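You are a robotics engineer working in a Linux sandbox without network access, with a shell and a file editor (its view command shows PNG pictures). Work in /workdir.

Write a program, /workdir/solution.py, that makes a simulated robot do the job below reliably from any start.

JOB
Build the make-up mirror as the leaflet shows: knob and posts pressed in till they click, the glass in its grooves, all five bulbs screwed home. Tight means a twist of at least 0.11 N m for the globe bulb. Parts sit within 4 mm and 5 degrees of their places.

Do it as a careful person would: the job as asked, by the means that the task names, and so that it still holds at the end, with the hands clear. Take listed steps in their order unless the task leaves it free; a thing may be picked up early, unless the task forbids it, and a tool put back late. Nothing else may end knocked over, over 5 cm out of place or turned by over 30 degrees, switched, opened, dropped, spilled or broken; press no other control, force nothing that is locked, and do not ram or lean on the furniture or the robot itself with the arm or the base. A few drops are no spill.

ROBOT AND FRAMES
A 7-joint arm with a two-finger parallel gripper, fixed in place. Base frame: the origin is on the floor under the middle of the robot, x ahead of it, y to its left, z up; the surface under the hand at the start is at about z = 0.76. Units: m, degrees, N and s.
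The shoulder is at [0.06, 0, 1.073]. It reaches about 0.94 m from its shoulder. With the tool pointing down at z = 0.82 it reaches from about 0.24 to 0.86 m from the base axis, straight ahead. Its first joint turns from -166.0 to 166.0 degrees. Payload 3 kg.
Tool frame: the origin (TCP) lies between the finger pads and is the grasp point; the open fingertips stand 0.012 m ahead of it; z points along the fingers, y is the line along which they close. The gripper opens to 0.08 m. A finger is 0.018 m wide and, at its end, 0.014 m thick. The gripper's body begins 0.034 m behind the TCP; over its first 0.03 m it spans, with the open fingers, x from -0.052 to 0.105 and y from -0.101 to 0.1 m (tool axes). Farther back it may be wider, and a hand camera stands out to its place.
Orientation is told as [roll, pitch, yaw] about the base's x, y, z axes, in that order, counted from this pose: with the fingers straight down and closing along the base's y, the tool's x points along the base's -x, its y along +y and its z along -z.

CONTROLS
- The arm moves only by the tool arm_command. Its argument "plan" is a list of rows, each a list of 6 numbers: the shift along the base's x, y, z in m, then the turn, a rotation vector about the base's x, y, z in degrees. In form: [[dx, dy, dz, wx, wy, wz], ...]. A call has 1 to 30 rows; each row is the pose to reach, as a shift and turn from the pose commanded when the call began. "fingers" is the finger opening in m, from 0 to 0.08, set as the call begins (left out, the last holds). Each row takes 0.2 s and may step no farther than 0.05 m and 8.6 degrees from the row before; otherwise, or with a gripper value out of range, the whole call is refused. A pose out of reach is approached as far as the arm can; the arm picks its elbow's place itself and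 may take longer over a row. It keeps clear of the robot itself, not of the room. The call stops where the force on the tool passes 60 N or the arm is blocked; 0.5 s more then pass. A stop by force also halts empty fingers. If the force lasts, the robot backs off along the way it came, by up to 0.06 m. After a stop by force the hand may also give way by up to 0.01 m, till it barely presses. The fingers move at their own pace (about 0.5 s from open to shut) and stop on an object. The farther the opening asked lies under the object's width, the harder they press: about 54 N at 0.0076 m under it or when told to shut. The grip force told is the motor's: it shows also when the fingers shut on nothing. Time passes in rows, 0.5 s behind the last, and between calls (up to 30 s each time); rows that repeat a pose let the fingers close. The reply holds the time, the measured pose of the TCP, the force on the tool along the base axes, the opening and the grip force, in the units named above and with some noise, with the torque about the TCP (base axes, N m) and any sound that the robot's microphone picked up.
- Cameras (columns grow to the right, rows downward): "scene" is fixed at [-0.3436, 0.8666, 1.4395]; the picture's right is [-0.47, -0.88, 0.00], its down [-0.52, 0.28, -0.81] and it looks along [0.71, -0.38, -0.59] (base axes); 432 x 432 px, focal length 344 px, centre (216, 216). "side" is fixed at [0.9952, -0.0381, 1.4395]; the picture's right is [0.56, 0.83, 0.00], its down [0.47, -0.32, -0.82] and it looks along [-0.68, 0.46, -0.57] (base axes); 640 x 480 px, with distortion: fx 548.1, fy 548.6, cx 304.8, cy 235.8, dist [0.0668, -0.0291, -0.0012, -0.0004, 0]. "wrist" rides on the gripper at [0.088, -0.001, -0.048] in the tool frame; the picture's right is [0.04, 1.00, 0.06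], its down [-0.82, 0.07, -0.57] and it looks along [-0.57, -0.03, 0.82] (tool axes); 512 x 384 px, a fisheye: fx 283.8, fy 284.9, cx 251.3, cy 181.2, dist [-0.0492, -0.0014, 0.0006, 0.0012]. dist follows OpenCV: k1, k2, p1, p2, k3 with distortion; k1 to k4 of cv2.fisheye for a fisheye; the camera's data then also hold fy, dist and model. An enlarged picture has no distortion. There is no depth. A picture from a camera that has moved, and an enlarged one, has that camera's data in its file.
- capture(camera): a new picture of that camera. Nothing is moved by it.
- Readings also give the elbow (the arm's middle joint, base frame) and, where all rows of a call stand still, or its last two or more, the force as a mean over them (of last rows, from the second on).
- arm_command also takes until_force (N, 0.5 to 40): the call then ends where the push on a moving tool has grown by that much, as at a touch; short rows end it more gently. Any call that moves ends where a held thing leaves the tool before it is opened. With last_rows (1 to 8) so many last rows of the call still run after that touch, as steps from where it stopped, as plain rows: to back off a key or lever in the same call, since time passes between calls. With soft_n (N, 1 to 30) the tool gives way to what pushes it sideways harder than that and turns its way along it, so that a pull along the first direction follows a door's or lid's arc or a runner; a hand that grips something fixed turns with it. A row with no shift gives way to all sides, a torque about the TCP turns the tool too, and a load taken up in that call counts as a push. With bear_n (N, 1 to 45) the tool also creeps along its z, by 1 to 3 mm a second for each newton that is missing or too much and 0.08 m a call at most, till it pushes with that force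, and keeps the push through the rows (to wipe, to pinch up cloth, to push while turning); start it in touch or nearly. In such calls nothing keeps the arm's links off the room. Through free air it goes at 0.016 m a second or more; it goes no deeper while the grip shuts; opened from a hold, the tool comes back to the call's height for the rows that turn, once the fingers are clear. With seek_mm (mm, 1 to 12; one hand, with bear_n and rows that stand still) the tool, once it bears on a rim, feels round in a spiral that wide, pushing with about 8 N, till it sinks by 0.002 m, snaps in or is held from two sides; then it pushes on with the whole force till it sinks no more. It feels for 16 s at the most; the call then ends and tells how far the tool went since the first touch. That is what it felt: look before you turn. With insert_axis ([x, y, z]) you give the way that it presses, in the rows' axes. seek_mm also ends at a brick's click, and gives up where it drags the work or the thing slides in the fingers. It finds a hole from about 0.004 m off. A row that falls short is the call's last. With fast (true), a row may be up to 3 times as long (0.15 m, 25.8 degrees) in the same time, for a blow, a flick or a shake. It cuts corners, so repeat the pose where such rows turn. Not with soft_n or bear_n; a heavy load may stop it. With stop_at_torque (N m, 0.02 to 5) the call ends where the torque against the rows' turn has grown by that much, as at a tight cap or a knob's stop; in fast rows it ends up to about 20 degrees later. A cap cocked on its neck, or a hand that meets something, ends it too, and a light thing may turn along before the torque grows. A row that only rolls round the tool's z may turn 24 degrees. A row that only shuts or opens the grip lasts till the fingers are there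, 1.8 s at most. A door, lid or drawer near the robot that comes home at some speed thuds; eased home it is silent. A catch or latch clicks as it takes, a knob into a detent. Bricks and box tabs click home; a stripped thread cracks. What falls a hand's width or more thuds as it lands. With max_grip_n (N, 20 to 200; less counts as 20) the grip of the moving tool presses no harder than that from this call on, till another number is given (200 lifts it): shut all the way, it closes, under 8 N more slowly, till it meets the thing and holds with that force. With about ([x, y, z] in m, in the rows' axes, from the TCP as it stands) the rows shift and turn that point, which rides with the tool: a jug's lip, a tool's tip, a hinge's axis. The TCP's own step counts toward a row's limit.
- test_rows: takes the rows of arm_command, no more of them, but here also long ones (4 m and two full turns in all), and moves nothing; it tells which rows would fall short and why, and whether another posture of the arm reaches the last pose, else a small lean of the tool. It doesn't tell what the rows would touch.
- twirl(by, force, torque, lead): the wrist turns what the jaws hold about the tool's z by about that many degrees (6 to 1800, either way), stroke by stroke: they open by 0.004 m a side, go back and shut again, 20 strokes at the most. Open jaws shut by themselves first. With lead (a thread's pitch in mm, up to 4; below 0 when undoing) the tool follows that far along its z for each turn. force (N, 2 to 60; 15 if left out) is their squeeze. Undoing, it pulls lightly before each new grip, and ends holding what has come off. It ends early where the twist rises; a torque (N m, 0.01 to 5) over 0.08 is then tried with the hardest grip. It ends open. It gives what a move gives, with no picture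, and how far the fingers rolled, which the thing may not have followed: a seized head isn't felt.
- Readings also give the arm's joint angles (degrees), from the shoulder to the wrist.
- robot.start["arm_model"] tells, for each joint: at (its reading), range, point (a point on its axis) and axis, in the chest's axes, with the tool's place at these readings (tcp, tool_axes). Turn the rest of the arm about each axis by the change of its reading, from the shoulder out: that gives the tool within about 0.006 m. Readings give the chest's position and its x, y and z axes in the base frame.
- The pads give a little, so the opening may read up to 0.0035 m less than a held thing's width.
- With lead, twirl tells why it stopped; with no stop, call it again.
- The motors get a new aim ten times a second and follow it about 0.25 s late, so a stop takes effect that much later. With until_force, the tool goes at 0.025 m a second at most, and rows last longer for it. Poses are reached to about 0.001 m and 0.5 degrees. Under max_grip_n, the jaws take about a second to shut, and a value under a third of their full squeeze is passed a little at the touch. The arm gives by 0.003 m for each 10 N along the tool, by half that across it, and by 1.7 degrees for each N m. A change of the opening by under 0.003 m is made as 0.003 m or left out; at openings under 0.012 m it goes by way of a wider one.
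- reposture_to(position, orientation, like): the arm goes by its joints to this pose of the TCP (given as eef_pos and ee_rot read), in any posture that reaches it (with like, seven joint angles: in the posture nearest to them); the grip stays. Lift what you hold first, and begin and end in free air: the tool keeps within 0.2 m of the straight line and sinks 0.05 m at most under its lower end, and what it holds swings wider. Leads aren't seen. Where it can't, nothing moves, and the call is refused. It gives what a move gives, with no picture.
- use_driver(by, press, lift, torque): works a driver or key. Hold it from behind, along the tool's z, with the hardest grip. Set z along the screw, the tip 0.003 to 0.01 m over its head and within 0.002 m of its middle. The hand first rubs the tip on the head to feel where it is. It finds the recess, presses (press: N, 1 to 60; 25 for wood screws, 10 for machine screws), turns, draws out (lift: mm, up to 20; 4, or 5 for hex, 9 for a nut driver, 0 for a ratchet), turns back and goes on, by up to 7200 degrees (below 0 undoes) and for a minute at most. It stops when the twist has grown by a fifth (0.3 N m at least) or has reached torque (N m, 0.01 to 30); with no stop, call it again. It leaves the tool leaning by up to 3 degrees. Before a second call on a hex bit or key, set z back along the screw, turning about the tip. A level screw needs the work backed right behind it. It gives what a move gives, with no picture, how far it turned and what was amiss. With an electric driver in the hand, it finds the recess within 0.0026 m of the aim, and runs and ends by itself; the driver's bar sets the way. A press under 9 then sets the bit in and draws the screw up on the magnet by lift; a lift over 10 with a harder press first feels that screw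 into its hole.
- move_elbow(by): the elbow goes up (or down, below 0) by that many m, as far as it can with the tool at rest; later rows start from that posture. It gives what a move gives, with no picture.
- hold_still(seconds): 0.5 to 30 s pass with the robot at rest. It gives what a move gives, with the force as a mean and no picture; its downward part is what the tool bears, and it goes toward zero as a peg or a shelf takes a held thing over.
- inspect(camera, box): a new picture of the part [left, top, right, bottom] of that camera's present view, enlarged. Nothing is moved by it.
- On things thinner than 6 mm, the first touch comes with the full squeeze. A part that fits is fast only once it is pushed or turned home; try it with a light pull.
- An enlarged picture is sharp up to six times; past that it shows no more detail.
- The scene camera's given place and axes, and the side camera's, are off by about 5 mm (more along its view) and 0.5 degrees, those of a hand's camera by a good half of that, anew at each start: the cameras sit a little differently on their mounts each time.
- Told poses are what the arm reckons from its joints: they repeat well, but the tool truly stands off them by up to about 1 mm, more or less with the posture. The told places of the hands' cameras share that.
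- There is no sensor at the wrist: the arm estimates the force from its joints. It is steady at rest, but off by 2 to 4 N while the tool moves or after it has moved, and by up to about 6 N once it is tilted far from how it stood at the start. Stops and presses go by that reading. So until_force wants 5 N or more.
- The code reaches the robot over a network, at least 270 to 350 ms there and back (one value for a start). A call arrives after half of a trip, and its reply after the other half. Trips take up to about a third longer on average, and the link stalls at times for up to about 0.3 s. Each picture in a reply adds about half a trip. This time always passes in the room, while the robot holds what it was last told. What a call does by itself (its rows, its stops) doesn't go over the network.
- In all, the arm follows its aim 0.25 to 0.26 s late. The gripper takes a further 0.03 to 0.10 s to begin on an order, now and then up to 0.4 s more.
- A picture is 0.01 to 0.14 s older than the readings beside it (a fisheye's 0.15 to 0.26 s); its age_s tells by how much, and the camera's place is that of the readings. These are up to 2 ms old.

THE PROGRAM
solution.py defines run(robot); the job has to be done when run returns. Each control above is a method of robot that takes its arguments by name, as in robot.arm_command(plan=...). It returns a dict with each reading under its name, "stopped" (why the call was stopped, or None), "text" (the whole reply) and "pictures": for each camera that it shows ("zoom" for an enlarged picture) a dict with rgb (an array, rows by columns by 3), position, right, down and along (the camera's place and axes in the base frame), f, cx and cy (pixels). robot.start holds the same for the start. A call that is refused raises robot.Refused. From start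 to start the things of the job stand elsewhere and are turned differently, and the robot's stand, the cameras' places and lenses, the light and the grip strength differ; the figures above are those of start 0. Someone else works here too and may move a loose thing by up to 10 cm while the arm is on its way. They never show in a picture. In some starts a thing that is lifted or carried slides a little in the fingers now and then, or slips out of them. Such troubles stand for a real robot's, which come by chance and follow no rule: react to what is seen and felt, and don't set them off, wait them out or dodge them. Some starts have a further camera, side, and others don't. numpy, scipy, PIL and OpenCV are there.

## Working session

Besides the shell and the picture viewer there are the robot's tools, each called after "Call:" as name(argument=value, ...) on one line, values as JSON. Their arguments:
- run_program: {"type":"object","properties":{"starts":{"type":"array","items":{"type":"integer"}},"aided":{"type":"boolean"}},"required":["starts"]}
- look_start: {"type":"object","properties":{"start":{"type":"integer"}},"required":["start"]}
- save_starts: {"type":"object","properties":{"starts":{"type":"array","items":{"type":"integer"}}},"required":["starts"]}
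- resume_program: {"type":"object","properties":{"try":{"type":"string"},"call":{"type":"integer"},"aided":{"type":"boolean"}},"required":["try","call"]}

Start 0 reads:
time_s: 0.0
eef_pos: [0.4066, 0.2051, 1.0256]
ee_rot: [0.0, 0.1, 0.1]
ft_force: [0.0, 0.0, 0.0]
ft_torque: [0.0, 0.0, 0.0]
width: 0.08
finger_force: 0.2
joint angles: [30.3, -22.0, 0.3, 148.8, 0.2, 53.2, 30.4]
elbow: [0.024, -0.0209, 1.397]
chest position: [0.0, -0.0, 1.0729]
chest axes: [[1.0, 0.0, 0.0], [0.0, 1.0, 0.0], [0.0, 0.0, 1.0]]
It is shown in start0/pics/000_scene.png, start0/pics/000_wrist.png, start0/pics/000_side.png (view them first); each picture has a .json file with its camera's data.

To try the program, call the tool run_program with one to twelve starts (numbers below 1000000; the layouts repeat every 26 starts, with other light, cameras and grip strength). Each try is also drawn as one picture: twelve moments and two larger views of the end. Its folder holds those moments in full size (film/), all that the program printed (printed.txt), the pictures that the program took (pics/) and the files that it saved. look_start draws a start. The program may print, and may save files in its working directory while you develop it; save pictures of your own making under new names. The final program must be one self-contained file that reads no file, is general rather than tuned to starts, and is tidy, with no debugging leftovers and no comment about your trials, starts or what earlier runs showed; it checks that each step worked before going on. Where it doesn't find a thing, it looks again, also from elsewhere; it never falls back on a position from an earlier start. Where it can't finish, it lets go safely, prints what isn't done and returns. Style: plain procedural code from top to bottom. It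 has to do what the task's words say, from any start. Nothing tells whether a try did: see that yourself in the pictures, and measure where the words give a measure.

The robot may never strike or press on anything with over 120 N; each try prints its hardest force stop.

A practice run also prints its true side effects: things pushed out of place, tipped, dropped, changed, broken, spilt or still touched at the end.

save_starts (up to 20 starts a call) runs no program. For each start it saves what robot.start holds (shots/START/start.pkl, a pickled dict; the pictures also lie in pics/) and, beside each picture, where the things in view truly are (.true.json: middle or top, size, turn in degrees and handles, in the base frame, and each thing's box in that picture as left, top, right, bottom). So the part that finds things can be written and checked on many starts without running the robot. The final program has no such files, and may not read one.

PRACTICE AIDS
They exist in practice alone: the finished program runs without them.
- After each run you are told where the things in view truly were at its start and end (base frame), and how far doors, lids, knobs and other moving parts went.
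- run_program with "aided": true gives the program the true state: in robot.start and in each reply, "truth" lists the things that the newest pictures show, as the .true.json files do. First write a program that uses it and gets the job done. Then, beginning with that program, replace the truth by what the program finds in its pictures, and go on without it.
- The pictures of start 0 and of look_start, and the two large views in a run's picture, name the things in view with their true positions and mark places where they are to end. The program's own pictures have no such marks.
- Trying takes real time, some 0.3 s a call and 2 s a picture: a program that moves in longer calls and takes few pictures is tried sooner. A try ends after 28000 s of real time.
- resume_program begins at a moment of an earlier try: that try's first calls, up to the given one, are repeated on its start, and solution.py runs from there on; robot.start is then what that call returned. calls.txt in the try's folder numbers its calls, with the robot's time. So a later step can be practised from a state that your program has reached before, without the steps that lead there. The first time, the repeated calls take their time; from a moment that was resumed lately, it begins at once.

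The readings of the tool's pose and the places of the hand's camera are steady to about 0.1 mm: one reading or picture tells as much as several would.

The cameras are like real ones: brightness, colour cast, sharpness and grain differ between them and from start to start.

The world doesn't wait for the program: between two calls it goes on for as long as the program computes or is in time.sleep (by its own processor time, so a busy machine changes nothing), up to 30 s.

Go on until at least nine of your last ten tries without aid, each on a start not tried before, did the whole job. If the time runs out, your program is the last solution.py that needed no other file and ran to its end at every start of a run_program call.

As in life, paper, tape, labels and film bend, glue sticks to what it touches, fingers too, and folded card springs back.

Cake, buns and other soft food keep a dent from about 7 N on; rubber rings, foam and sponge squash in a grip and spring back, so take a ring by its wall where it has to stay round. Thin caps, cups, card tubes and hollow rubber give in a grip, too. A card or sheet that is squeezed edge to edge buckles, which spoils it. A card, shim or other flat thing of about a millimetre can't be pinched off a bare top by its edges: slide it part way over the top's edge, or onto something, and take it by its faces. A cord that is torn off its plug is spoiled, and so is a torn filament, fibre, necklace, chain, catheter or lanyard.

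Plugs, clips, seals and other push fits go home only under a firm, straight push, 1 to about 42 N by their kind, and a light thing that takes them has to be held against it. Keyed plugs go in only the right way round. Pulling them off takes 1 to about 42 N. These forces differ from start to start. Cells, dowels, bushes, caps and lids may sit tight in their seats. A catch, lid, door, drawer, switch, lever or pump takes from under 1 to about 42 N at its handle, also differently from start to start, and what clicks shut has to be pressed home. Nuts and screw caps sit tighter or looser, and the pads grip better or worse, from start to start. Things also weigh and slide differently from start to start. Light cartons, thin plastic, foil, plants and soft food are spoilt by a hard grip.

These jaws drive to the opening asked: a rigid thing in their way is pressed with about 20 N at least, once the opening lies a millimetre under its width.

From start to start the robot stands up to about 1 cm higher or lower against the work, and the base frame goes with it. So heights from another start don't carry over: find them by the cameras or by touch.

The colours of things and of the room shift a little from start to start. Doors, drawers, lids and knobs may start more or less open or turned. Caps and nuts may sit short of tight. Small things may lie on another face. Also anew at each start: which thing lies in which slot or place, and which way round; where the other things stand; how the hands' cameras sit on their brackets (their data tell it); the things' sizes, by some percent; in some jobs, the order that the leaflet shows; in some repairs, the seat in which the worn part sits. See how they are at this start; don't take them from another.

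```bash
cd /workdir; ls -laR . | head -50; cat start0/pics/*.json; nproc; free -g; python3 -c "import cv2, scipy, numpy; print(cv2.__version__, scipy.__version__, numpy.__version__)"
```

```text
.:
total 16
drwxr-xr-x  4 agent agent 4096 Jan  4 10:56 .
drwxr-xr-x 22 root  root  4096 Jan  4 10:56 ..
drwxr-xr-x  2 agent agent 4096 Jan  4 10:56 pics
drwxr-xr-x  3 agent agent 4096 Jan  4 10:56 start0

./pics:
total 8
drwxr-xr-x 2 agent agent 4096 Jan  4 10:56 .
drwxr-xr-x 4 agent agent 4096 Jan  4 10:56 ..

./start0:
total 12
drwxr-xr-x 3 agent agent 4096 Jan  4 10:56 .
drwxr-xr-x 4 agent agent 4096 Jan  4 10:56 ..
drwxr-xr-x 2 agent agent 4096 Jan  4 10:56 pics

./start0/pics:
total 1044
drwxr-xr-x 2 agent agent   4096 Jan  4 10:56 .
drwxr-xr-x 3 agent agent   4096 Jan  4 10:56 ..
-rw-r--r-- 1 agent agent    199 Jan  1  1970 000_scene.json
-rw-r--r-- 1 agent agent 335120 Jan  1  1970 000_scene.png
-rw-r--r-- 1 agent agent    278 Jan  1  1970 000_side.json
-rw-r--r-- 1 agent agent 424827 Jan  1  1970 000_side.png
-rw-r--r-- 1 agent agent    275 Jan  1  1970 000_wrist.json
-rw-r--r-- 1 agent agent 284867 Jan  1  1970 000_wrist.png
{"position": [-0.3436, 0.8666, 1.4395], "right": [-0.4726, -0.8813, 0.0], "down": [-0.5226, 0.2802, -0.8052], "along": [0.7096, -0.3805, -0.593], "f": 344.2, "cx": 216.0, "cy": 216.0, "age_s": 0.019}{"position": [0.9952, -0.0381, 1.4395], "right": [0.5618, 0.8273, 0.0], "down": [0.4743, -0.3221, -0.8193], "along": [-0.6778, 0.4603, -0.5733], "f": 548.1, "cx": 304.8, "cy": 235.8, "fy": 548.6, "dist": [0.0668, -0.0291, -0.0012, -0.0004, 0], "model": "radial", "age_s": 0.032}{"position": [0.3183, 0.2027, 1.0723], "right": [-0.0435, 0.997, -0.0645], "down": [0.8237, 0.0723, 0.5624], "along": [0.5654, -0.0287, -0.8243], "f": 283.8, "cx": 251.3, "cy": 181.2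, "fy": 284.9, "dist": [-0.0492, -0.0014, 0.0006, 0.0012], "model": "fisheye", "age_s": 0.21}2
               total        used        free      shared  buff/cache   available
Mem:               3           0           3           0           0           3
Swap:              0           0           0
4.12.0 1.16.1 2.3.5
```

View /workdir/start0/pics/000_scene.png

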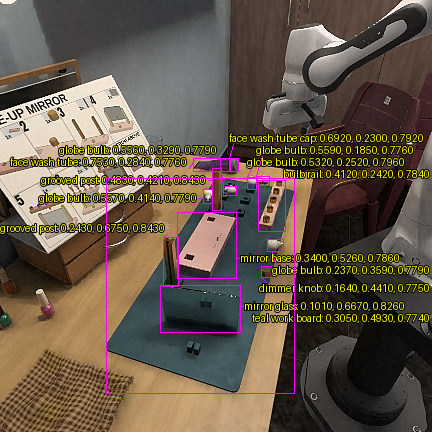

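View /workdir/start0/pics/000_wrist.png

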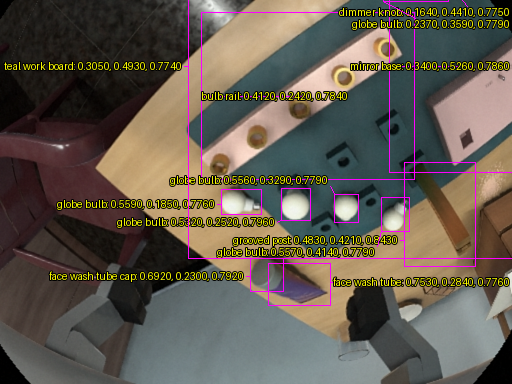

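View /workdir/start0/pics/000_side.png

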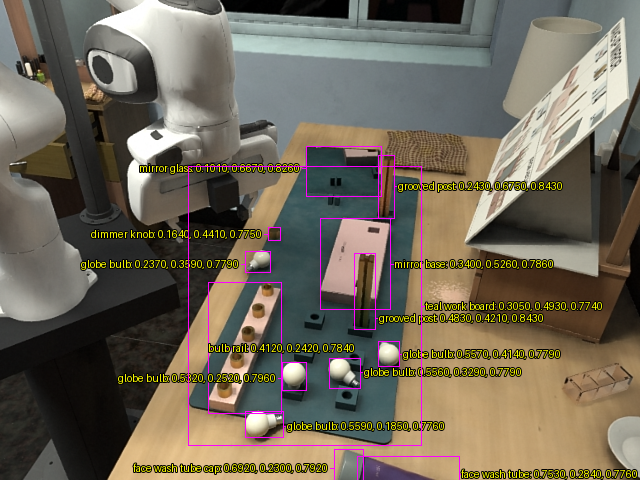

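Call:
save_starts(starts=[0,1,2,3,4,5,6,7,8,9,10,11,12,13,14,15,16,17,18,19])

```text
shots/0: start.pkl, pics/000_scene.true.json, pics/000_wrist.true.json, pics/000_side.true.json
shots/1: start.pkl, pics/000_scene.true.json, pics/000_wrist.true.json, pics/000_side.true.json
shots/2: start.pkl, pics/000_scene.true.json, pics/000_wrist.true.json, pics/000_side.true.json
shots/3: start.pkl, pics/000_scene.true.json, pics/000_wrist.true.json, pics/000_side.true.json
shots/4: start.pkl, pics/000_scene.true.json, pics/000_wrist.true.json, pics/000_side.true.json
shots/5: start.pkl, pics/000_scene.true.json, pics/000_wrist.true.json, pics/000_side.true.json
shots/6: start.pkl, pics/000_scene.true.json, pics/000_wrist.true.json, pics/000_side.true.json
shots/7: start.pkl, pics/000_scene.true.json, pics/000_wrist.true.json, pics/000_side.true.json
shots/8: start.pkl, pics/000_scene.true.json, pics/000_wrist.true.json, pics/000_side.true.json
shots/9: start.pkl, pics/000_scene.true.json, pics/000_wrist.true.json, pics/000_side.true.json
shots/10: start.pkl, pics/000_scene.true.json, pics/000_wrist.true.json, pics/000_side.true.json
shots/11: start.pkl, pics/000_scene.true.json, pics/000_wrist.true.json, pics/000_side.true.json
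shots/12: start.pkl, pics/000_scene.true.json, pics/000_wrist.true.json, pics/000_side.true.json
shots/13: start.pkl, pics/000_scene.true.json, pics/000_wrist.true.json, pics/000_side.true.json
shots/14: start.pkl, pics/000_scene.true.json, pics/000_wrist.true.json, pics/000_side.true.json
shots/15: start.pkl, pics/000_scene.true.json, pics/000_wrist.true.json, pics/000_side.true.json
shots/16: start.pkl, pics/000_scene.true.json, pics/000_wrist.true.json, pics/000_side.true.json
shots/17: start.pkl, pics/000_scene.true.json, pics/000_wrist.true.json, pics/000_side.true.json
shots/18: start.pkl, pics/000_scene.true.json, pics/000_wrist.true.json, pics/000_side.true.json
start 19: the simulator could not run this start; take another
```

```bash
cd /workdir; cat > solution.py <<'EOF'
import numpy as np, pickle
from PIL import Image
def run(robot):
    s=robot.start
    for k,v in s.items():
        if k!='pictures': print(k, v)
    r=robot.inspect(camera='scene', box=[0,70,190,260])
    print(r.keys()); print(r['text'])
    for k,p in r['pictures'].items():
        print(k,{a:(b if a!='rgb' else b.shape) for a,b in p.items()})
    r=robot.inspect(camera='scene', box=[150,160,300,340])
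    r=robot.inspect(camera='side', box=[190,270,410,450])
    r=robot.inspect(camera='side', box=[230,130,430,330])
EOF
```

```text
(no output)
```

Call:
run_program(starts=[0], aided=true)

```text
start 0: the program ran to its end; ended at 2 s after 4 calls; force stops 0; side effects: none; picture: runs/002_start0/film.png
truly, at the start (base frame, m): mirror base middle [0.34, 0.526, 0.786], turned -47.0 degrees; mirror glass middle [0.101, 0.667, 0.826], turned 51.0 degrees; bulb rail middle [0.412, 0.242, 0.784], turned -47.0 degrees; dimmer knob middle [0.164, 0.441, 0.775], turned 81.0 degrees; grooved post middle [0.243, 0.675, 0.843], turned -41.0 degrees; grooved post middle [0.483, 0.421, 0.843], turned 133.0 degrees; globe bulb middle [0.532, 0.252, 0.796], turned 168.0 degrees; globe bulb middle [0.559, 0.185, 0.776], turned 77.0 degrees; globe bulb middle [0.237, 0.359, 0.779], turned -91.0 degrees; globe bulb middle [0.556, 0.329, 0.779], turned 99.0 degrees; globe bulb middle [0.557, 0.414, 0.779], turned 153.0 degrees; face wash tube cap middle [0.692, 0.23, 0.792], turned 132.0 degrees; teal work board middle [0.305, 0.493, 0.774], turned -47.0 degrees; face wash tube middle [0.753, 0.284, 0.776], turned 132.0 degrees
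truly, at the end (base frame, m): mirror base middle [0.34, 0.526, 0.786], turned -47.0 degrees; mirror glass middle [0.101, 0.667, 0.826], turned 51.0 degrees; bulb rail middle [0.412, 0.242, 0.784], turned -47.0 degrees; dimmer knob middle [0.164, 0.441, 0.775], turned 81.0 degrees; grooved post middle [0.243, 0.675, 0.843], turned -41.0 degrees; grooved post middle [0.483, 0.421, 0.843], turned 133.0 degrees; globe bulb middle [0.532, 0.252, 0.796], turned 168.0 degrees; globe bulb middle [0.559, 0.185, 0.776], turned 77.0 degrees; globe bulb middle [0.237, 0.359, 0.779], turned -91.0 degrees; globe bulb middle [0.556, 0.329, 0.779], turned 99.0 degrees; globe bulb middle [0.557, 0.414, 0.779], turned 153.0 degrees; face wash tube cap middle [0.692, 0.23, 0.792], turned 132.0 degrees; teal work board middle [0.305, 0.493, 0.774], turned -47.0 degrees; face wash tube middle [0.753, 0.284, 0.776], turned 132.0 degrees
0, 'tilt': 0, 'foot_top_z': [0.766, 0.921]}, {'name': 'grooved post', 'centre': [0.483, 0.421, 0.843], 'size': [0.019, 0.023, 0.155], 'yaw': 133.0, 'tilt': 0, 'foot_top_z': [0.766, 0.921]}, {'name': 'globe bulb', 'centre': [0.532, 0.252, 0.796], 'size': [0.034, 0.034, 0.055], 'yaw': 168.0, 'tilt': 0, 'foot_top_z': [0.769, 0.823]}, {'name': 'globe bulb', 'centre': [0.559, 0.185, 0.776], 'size': [0.034, 0.034, 0.055], 'yaw': 77.0, 'tilt': 82, 'foot_top_z': [0.755, 0.796]}, {'name': 'globe bulb', 'centre': [0.237, 0.359, 0.779], 'size': [0.034, 0.034, 0.055], 'yaw': -91.0, 'tilt': 70, 'foot_top_z': [0.753, 0.805]}, {'name': 'globe bulb', 'centre': [0.556, 0.329, 0.779], 'size': [0.034, 0.034, 0.055], 'yaw': 99.0, 'tilt': 72, 'foot_top_z': [0.749, 0.81]}, {'name': 'globe bulb', 'centre': [0.557, 0.414, 0.779], 'size': [0.034, 0.034, 0.055], 'yaw': 153.0, 'tilt':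 72, 'foot_top_z': [0.755, 0.804]}, {'name': 'face wash tube cap', 'centre': [0.692, 0.23, 0.792], 'size': [0.05, 0.05, 0.024], 'yaw': 132.0, 'tilt': 79, 'foot_top_z': [0.765, 0.819]}, {'name': 'teal work board', 'centre': [0.305, 0.493, 0.774], 'size': [0.775, 0.302, 0.028], 'yaw': -47.0, 'tilt': 0, 'foot_top_z': [0.76, 0.788]}, {'name': 'face wash tube', 'centre': [0.753, 0.284, 0.776], 'size': [0.068, 0.05, 0.166], 'yaw': 132.0, 'tilt': 79, 'foot_top_z': [0.736, 0.817]}]
arm_model {'at': [30.3, -22.0, 0.32, 148.84, 0.15, 53.22, 30.43], 'range': [[-164.0, 164.0], [-99.0, 99.0], [-164.0, 164.0], [6.0, 174.0], [-164.0, 164.0], [-33.0, 179.0], [-209.0, 119.0]], 'point': [[0.06, 0.0, 0.0], [0.06, 0.0, 0.0], [-0.0422, -0.0597, 0.293], [0.0236, -0.0207, 0.3239], [0.3309, 0.1606, 0.1596], [0.3309, 0.1606, 0.1596], [0.4066, 0.2052, 0.0525]], 'axis': [[0.0, 0.0, 1.0], [-0.5045, 0.8634, 0.0], [-0.3234, -0.189, 0.9272], [-0.509, 0.8608, -0.0021], [0.6895, 0.4062, -0.5997], [-0.5076, 0.8616, 0.0001], [-0.0011, -0.0006, -1.0]], 'slides': [False, False, False, False, False, False, False], 'tcp': [0.4065, 0.2051, -0.0475], 'tool_axes': [[-1.0, -0.0014, 0.0011], [-0.0014, 1.0, -0.0006], [-0.0011, -0.0006, -1.0]]}
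dict_keys(['stopped', 'text', '2.27 times; it has an f, cx and cy of its own', 'truth', 'pictures'])
2.27 times; it has an f, cx and cy of its own
zoom {'position': array([-0.3436,  0.8666,  1.4395]), 'right': array([-0.4726, -0.8813,  0.    ]), 'down': array([-0.5226,  0.2802, -0.8052]), 'along': array([ 0.7096, -0.3805, -0.593 ]), 'f': 782.6, 'cx': 491.1, 'cy': 332.0, 'age_s': 0.043, 'rgb': (432, 432, 3)}
```

```bash
cd /workdir; ls -R runs | head -50; cat runs/002_start0/printed.txt | cut -c1-3000; cat runs/002_start0/calls.txt; cat shots/0/pics/000_scene.true.json; ls shots/0/pics
```

```text
runs:
002_start0

runs/002_start0:
calls.txt
film
film.png
pics
printed.txt
solution.py

runs/002_start0/film:
00_0s.png
01_0s.png
02_0s.png
03_0s.png
04_0s.png
05_0s.png
06_2s.png
07_2s.png
08_2s.png
09_2s.png
10_2s.png
11_2s.png

runs/002_start0/pics:
000_scene.json
000_scene.png
000_side.json
000_side.png
000_wrist.json
000_wrist.png
001_zoom.json
001_zoom.png
002_zoom.json
002_zoom.png
003_zoom.json
003_zoom.png
004_zoom.json
004_zoom.png
stopped None
text time_s: 0.0
eef_pos: [0.4066, 0.2051, 1.0256]
ee_rot: [0.0, 0.1, 0.1]
ft_force: [0.0, 0.0, 0.0]
ft_torque: [0.0, 0.0, 0.0]
width: 0.08
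finger_force: 0.2
joint angles: [30.3, -22.0, 0.3, 148.8, 0.2, 53.2, 30.4]
elbow: [0.024, -0.0209, 1.397]
chest position: [0.0, -0.0, 1.0729]
chest axes: [[1.0, 0.0, 0.0], [0.0, 1.0, 0.0], [0.0, 0.0, 1.0]]
time_s 0.0
eef_pos [0.4066, 0.2051, 1.0256]
ee_rot [0.0, 0.1, 0.1]
ft_force [0.0, 0.0, 0.0]
ft_torque [0.0, 0.0, 0.0]
width 0.08
finger_force 0.2
joint angles [30.3, -22.0, 0.3, 148.8, 0.2, 53.2, 30.4]
elbow [0.024, -0.0209, 1.397]
chest position [0.0, -0.0, 1.0729]
chest axes [[1.0, 0.0, 0.0], [0.0, 1.0, 0.0], [0.0, 0.0, 1.0]]
truth [{'name': 'mirror base', 'centre': [0.34, 0.526, 0.786], 'size': [0.246, 0.102, 0.04], 'yaw': -47.0, 'tilt': 0, 'foot_top_z': [0.766, 0.805]}, {'name': 'mirror glass', 'centre': [0.101, 0.667, 0.826], 'size': [0.17, 0.004, 0.12], 'yaw': 51.0, 'tilt': 0, 'foot_top_z': [0.766, 0.886]}, {'name': 'bulb rail', 'centre': [0.412, 0.242, 0.784], 'size': [0.261, 0.04, 0.036], 'yaw': -47.0, 'tilt': 0, 'foot_top_z': [0.766, 0.802]}, {'name': 'dimmer knob', 'centre': [0.164, 0.441, 0.775], 'size': [0.025, 0.023, 0.018], 'yaw': 81.0, 'tilt': 0, 'foot_top_z': [0.766, 0.784]}, {'name': 'grooved post', 'centre': [0.243, 0.675, 0.843], 'size': [0.019, 0.023, 0.155], 'yaw': -41.0, 'tilt': 0, 'foot_top_z': [0.766, 0.921]}, {'name': 'grooved post', 'centre': [0.483, 0.421, 0.843], 'size': [0.019, 0.023, 0.155], 'yaw': 133.0, 'tilt': 0, 'foot_top_z': [0.766, 0.921]}, {'name': 'globe bulb', 'centre': [0.532, 0.252, 0.796], 'size': [0.034, 0.034, 0.055], 'yaw': 168.0, 'tilt': 0, 'foot_top_z': [0.769, 0.823]}, {'name': 'globe bulb', 'centre': [0.559, 0.185, 0.776], 'size': [0.034, 0.034, 0.055], 'yaw': 77.0, 'tilt': 82, 'foot_top_z': [0.755, 0.796]}, {'name': 'globe bulb', 'centre': [0.237, 0.359, 0.779], 'size': [0.034, 0.034, 0.055], 'yaw': -91.0, 'tilt': 70, 'foot_top_z':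 [0.753, 0.805]}, {'name': 'globe bulb', 'centre': [0.556, 0.329, 0.779], 'size': [0.034, 0.034, 0.055], 'yaw': 99.0, 'tilt': 72, 'foot_top_z': [0.749, 0.81]}, {'name': 'globe bulb', 'centre': [0.557, 0.414, 0.779], 'size': [0.034, 0.034, 0.055], 'yaw': 153.0, 'tilt': 72, 'foot_top_z': [0.755, 0.804]}, {'name': 'face wash tube cap', 'centre': [0.692, 0.23, 0.792], 'size': [0.05, 0.05, 0.024], 'yaw': 132.0, 'tilt': 79, 'foot_top_z': [0.765, 0.819]}, {'name': 'teal work board', 'centre': [0.305, 0.493, 0.774], 'size': [0.775, 0.302, 0.028], 'yaw': -47.0, 'tilt': 0, 'foot_top_z': [0.76, 0.788]}, {'name': 'face wash tube', 'centre': [0.753, 0.284, 0.776], 'size': [0.068, 0.05, 0.166], 'yaw': 132.0, 'tilt': 79, 'foot_top_z': [0.736, 0.817]}]
arm_model {'at': [30.3, -22.0, 0.32, 148.84, 0.15, 53.22, 30.43], 'range': [[-164.0, 164.0], [-99.0, 99.0], [-164.0, 164.0], [6.0, 174.0], [-164.0, 164.0], [-33.0, 179.0], [-209.0, 119.0]], 'point': [[0.06, 0.0, 0.0], [0.06, 0.0, 0.0], [-0.0422, -0.0597, 0.293], [0.0236, -0.0207, 0.3239], [0.3309, 0.1606, 0.1596], [0.3309, 0.1606, 0.1596], [0.4066, 0.2052, 0.0525]], 'axis': [[0.0, 0.0, 1.0], [-0.5045, 0.8634, 0.0], [-0.3234, -0.189, 0.9272], [-0.509, 0.8608, -0.0021], [0.6895, 0.4062, -0.5997], [-0.5076, 0.8616, 0.0001], [-0.0011, -0.0006, -1.0]], 'slides': [False, False, False, False, False, False, False], 'tcp': [0.4065, 0.2051, -0.0475], 'tool_axes': [[-1.0, -0.0014, 0.0011], [-0.0014, 1.0, -0.0006], [-0.0011, -0.0006, -1.0]]}
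dict_keys(['stopped', 'text', '2.27 times; it has an f, cx and cy of its own', 'truth', 'pictures'])
2.27 times; it has an f, cx and cy of its own
zoom {'position': array([-0.3436,  0.8666,  1.4395]), 'right': array([-0.4726, -0.8813,  0.    ]), 'down': array([-0.5226,  0.2802, -0.8052]), 'along': array([ 0.7096, -0.3805, -0.593 ]), 'f': 782.6, 'cx': 491.1, 'cy': 332.0, 'age_s': 0.043, 'rgb': (432, 432, 3)}
1 0.2 s inspect
2 0.7 s inspect
3 1.3 s inspect
4 1.9 s inspect
{"time_s": 0.0, "things": [{"name": "mirror base", "centre": [0.34, 0.526, 0.786], "size": [0.246, 0.102, 0.04], "yaw": -47.0, "tilt": 0, "foot_top_z": [0.766, 0.805], "box": [177, 212, 236, 278]}, {"name": "mirror glass", "centre": [0.101, 0.667, 0.826], "size": [0.17, 0.004, 0.12], "yaw": 51.0, "tilt": 0, "foot_top_z": [0.766, 0.886], "box": [160, 285, 240, 332]}, {"name": "bulb rail", "centre": [0.412, 0.242, 0.784], "size": [0.261, 0.04, 0.036], "yaw": -47.0, "tilt": 0, "foot_top_z": [0.766, 0.802], "box": [258, 180, 285, 231]}, {"name": "dimmer knob", "centre": [0.164, 0.441, 0.775], "size": [0.025, 0.023, 0.018], "yaw": 81.0, "tilt": 0, "foot_top_z": [0.766, 0.784], "box": [261, 266, 271, 277]}, {"name": "grooved post", "centre": [0.243, 0.675, 0.843], "size": [0.019, 0.023, 0.155], "yaw": -41.0, "tilt": 0, "foot_top_z": [0.766, 0.921], "box": [163, 237, 178, 286]}, {"name": "grooved post", "centre": [0.483, 0.421, 0.843], "size": [0.019, 0.023, 0.155], "yaw": 133.0, "tilt": 0, "foot_top_z": [0.766, 0.921], "box": [212, 168, 221, 210]}, {"name": "globe bulb", "centre": [0.532, 0.252, 0.796], "size": [0.034, 0.034, 0.055], "yaw": 168.0, "tilt": 0, "foot_top_z": [0.769, 0.823], "box": [247, 177, 256, 189]}, {"name": "globe bulb", "centre": [0.559, 0.185, 0.776], "size": [0.034, 0.034, 0.055], "yaw": 77.0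, "tilt": 82, "foot_top_z": [0.755, 0.796], "box": [256, 176, 269, 185]}, {"name": "globe bulb", "centre": [0.237, 0.359, 0.779], "size": [0.034, 0.034, 0.055], "yaw": -91.0, "tilt": 70, "foot_top_z": [0.753, 0.805], "box": [267, 239, 283, 251]}, {"name": "globe bulb", "centre": [0.556, 0.329, 0.779], "size": [0.034, 0.034, 0.055], "yaw": 99.0, "tilt": 72, "foot_top_z": [0.749, 0.81], "box": [223, 186, 236, 195]}, {"name": "globe bulb", "centre": [0.557, 0.414, 0.779], "size": [0.034, 0.034, 0.055], "yaw": 153.0, "tilt": 72, "foot_top_z": [0.755, 0.804], "box": [203, 189, 212, 203]}, {"name": "face wash tube cap", "centre": [0.692, 0.23, 0.792], "size": [0.05, 0.05, 0.024], "yaw": 132.0, "tilt": 79, "foot_top_z": [0.765, 0.819], "box": [229, 158, 238, 171]}, {"name": "teal work board", "centre": [0.305, 0.493, 0.774], "size": [0.775, 0.302, 0.028], "yaw": -47.0, "tilt": 0, "foot_top_z": [0.76, 0.788], "box": [106, 178, 294, 393]}, {"name": "face wash tube", "centre": [0.753, 0.284, 0.776], "size": [0.068, 0.05, 0.166], "yaw": 132.0, "tilt": 79, "foot_top_z": [0.736, 0.817], "box": [193, 158, 230, 171]}]}000_scene.json
000_scene.png
000_scene.true.json
000_side.json
000_side.png
000_side.true.json
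000_wrist.json
000_wrist.png
000_wrist.true.json
```

View /workdir/runs/002_start0/pics/001_zoom.png

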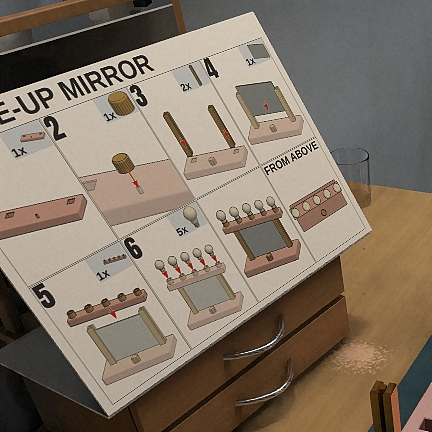

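View /workdir/runs/002_start0/pics/002_zoom.png

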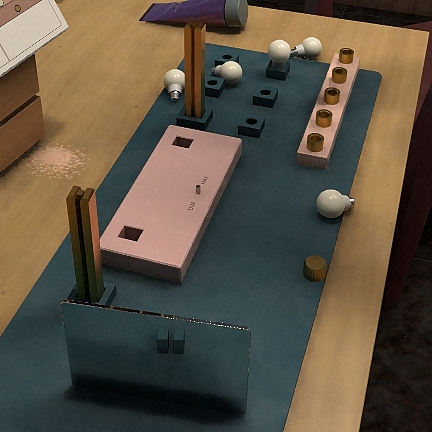

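View /workdir/runs/002_start0/pics/003_zoom.png

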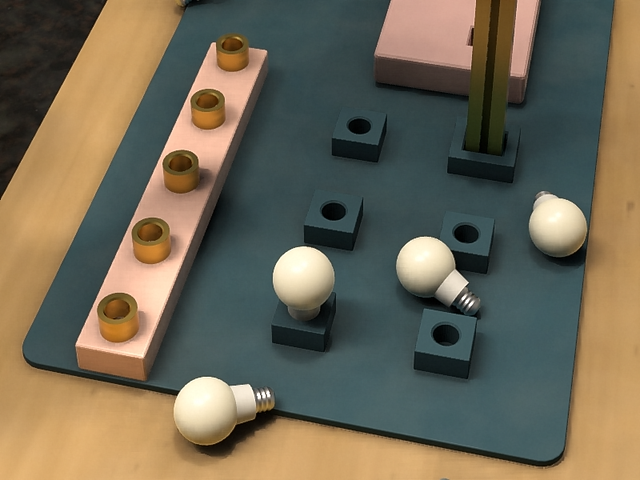

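View /workdir/runs/002_start0/pics/004_zoom.png

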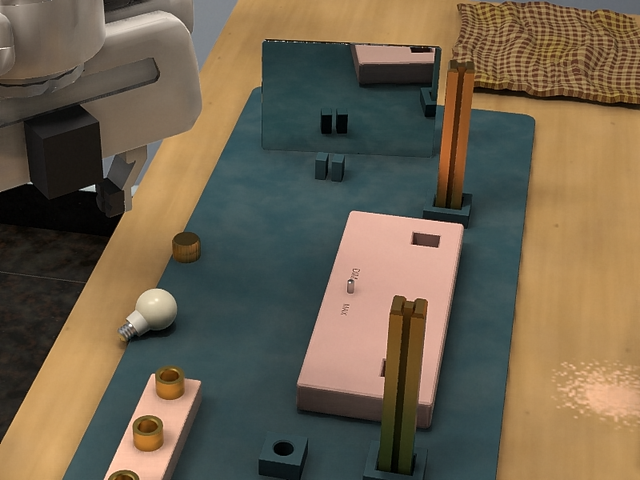

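View /workdir/runs/002_start0/film.png

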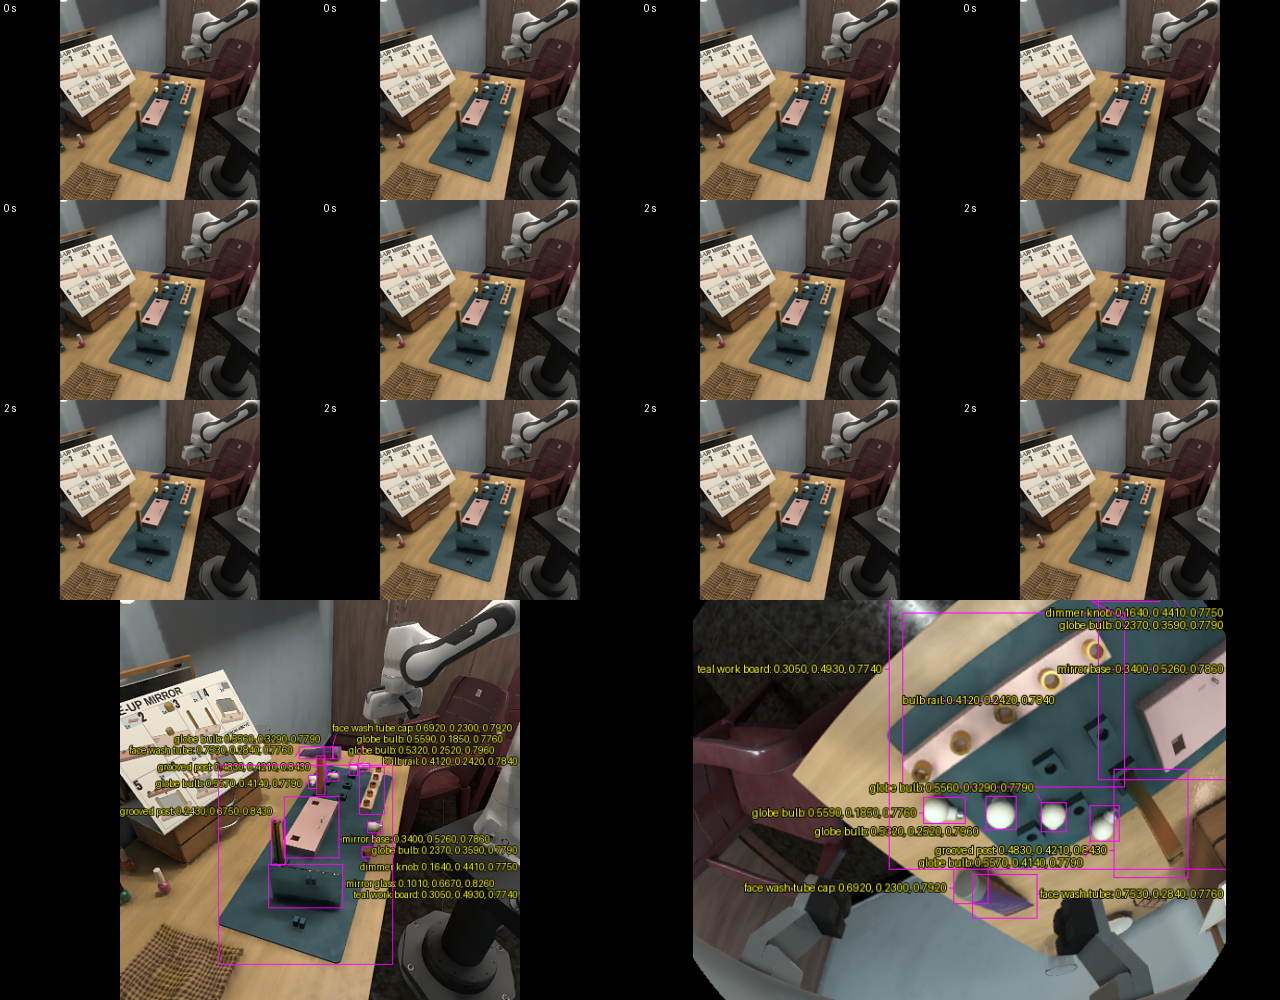

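```bash
cd /workdir; mkdir -p dev tmp; cat > dev/lst.py <<'EOF'
import json,glob,pickle,sys,numpy as np
def things(s):
    out=[]
    for f in sorted(glob.glob(f'/workdir/shots/{s}/pics/*.true.json')):
        for t in json.load(open(f))['things']:
            if not any(t['name']==o['name'] and t['centre']==o['centre'] for o in out): out.append(t)
    return out
if __name__=='__main__':
  for s in range(19):
    T=things(s)
    b=[t for t in T if 'board' in t['name']][0]
    a=np.radians(b['yaw']); R=np.array([[np.cos(a),np.sin(a)],[-np.sin(a),np.cos(a)]])
    st=pickle.load(open(f'/workdir/shots/{s}/start.pkl','rb'))
    print('==',s,b['name'],b['centre'],b['size'],b['yaw'],b['foot_top_z'],st['eef_pos'],list(st['pictures']))
    for t in T:
        if t is b: continue
        l=R@(np.array(t['centre'][:2])-b['centre'][:2])
        print('  %-14s'%t['name'][:14],t['centre'],'loc',l.round(3),t['size'],'y',round((t['yaw']-b['yaw']+180)%360-180),'t',t['tilt'])
EOF
python3 dev/lst.py | head -150
```

```text
== 0 teal work board [0.305, 0.493, 0.774] [0.775, 0.302, 0.028] -47.0 [0.76, 0.788] [0.4066, 0.2051, 1.0256] ['scene', 'wrist', 'side']
  mirror base    [0.34, 0.526, 0.786] loc [-0.     0.048] [0.246, 0.102, 0.04] y 0 t 0
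  mirror glass   [0.101, 0.667, 0.826] loc [-0.266 -0.031] [0.17, 0.004, 0.12] y 98 t 0
  bulb rail      [0.412, 0.242, 0.784] loc [ 0.257 -0.093] [0.261, 0.04, 0.036] y 0 t 0
  dimmer knob    [0.164, 0.441, 0.775] loc [-0.058 -0.139] [0.025, 0.023, 0.018] y 128 t 0
  grooved post   [0.243, 0.675, 0.843] loc [-0.175  0.079] [0.019, 0.023, 0.155] y 6 t 0
  grooved post   [0.483, 0.421, 0.843] loc [0.174 0.081] [0.019, 0.023, 0.155] y -180 t 0
  globe bulb     [0.532, 0.252, 0.796] loc [0.331 0.002] [0.034, 0.034, 0.055] y -145 t 0
  globe bulb     [0.559, 0.185, 0.776] loc [ 0.398 -0.024] [0.034, 0.034, 0.055] y 124 t 82
  globe bulb     [0.237, 0.359, 0.779] loc [ 0.052 -0.141] [0.034, 0.034, 0.055] y -44 t 70
  globe bulb     [0.556, 0.329, 0.779] loc [0.291 0.072] [0.034, 0.034, 0.055] y 146 t 72
  globe bulb     [0.557, 0.414, 0.779] loc [0.23 0.13] [0.034, 0.034, 0.055] y -160 t 72
  face wash tube [0.692, 0.23, 0.792] loc [0.456 0.104] [0.05, 0.05, 0.024] y 179 t 79
  face wash tube [0.753, 0.284, 0.776] loc [0.458 0.185] [0.068, 0.05, 0.166] y 179 t 79Traceback (most recent call last):
  File "/workdir/dev/lst.py", line 11, in <module>
    b=[t for t in T if 'board' in t['name']][0]
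      ~~~~~~~~~~~~~~~~~~~~~~~~~~~~~~~~~~~~~~^^^
IndexError: list index out of range
```

```bash
cd /workdir; cat > dev/mont.py <<'EOF'
import sys,cv2,numpy as np
def mont(ims,cols,out,scale=1.0,labels=None):
    ims=[cv2.imread(i) if isinstance(i,str) else i for i in ims]
    ims=[cv2.resize(i,None,fx=scale,fy=scale,interpolation=cv2.INTER_AREA if scale<1 else cv2.INTER_CUBIC) for i in ims]
    h=max(i.shape[0] for i in ims); w=max(i.shape[1] for i in ims)
    rows=(len(ims)+cols-1)//cols
    M=np.zeros((rows*h,cols*w,3),np.uint8)
    for k,i in enumerate(ims):
        if i.ndim==2: i=cv2.cvtColor(i,cv2.COLOR_GRAY2BGR)
        M[k//cols*h:k//cols*h+i.shape[0],k%cols*w:k%cols*w+i.shape[1]]=i
        if labels: cv2.putText(M,str(labels[k]),(k%cols*w+3,k//cols*h+14),0,0.5,(0,255,255),1)
    cv2.imwrite(out,M)
if __name__=='__main__':
    fs=sys.argv[4:]
    mont(fs,int(sys.argv[2]),sys.argv[1],float(sys.argv[3]),[f.split('/')[-3][-9:]+'/'+f.split('/')[-1][:-4] for f in fs])
EOF
python3 dev/mont.py tmp/a.png 4 1 $(for i in 1 2 3 4 5 6 7 8 9 10 11 12; do echo shots/$i/pics/000_scene.png; done)
```

```text
(no output)
```

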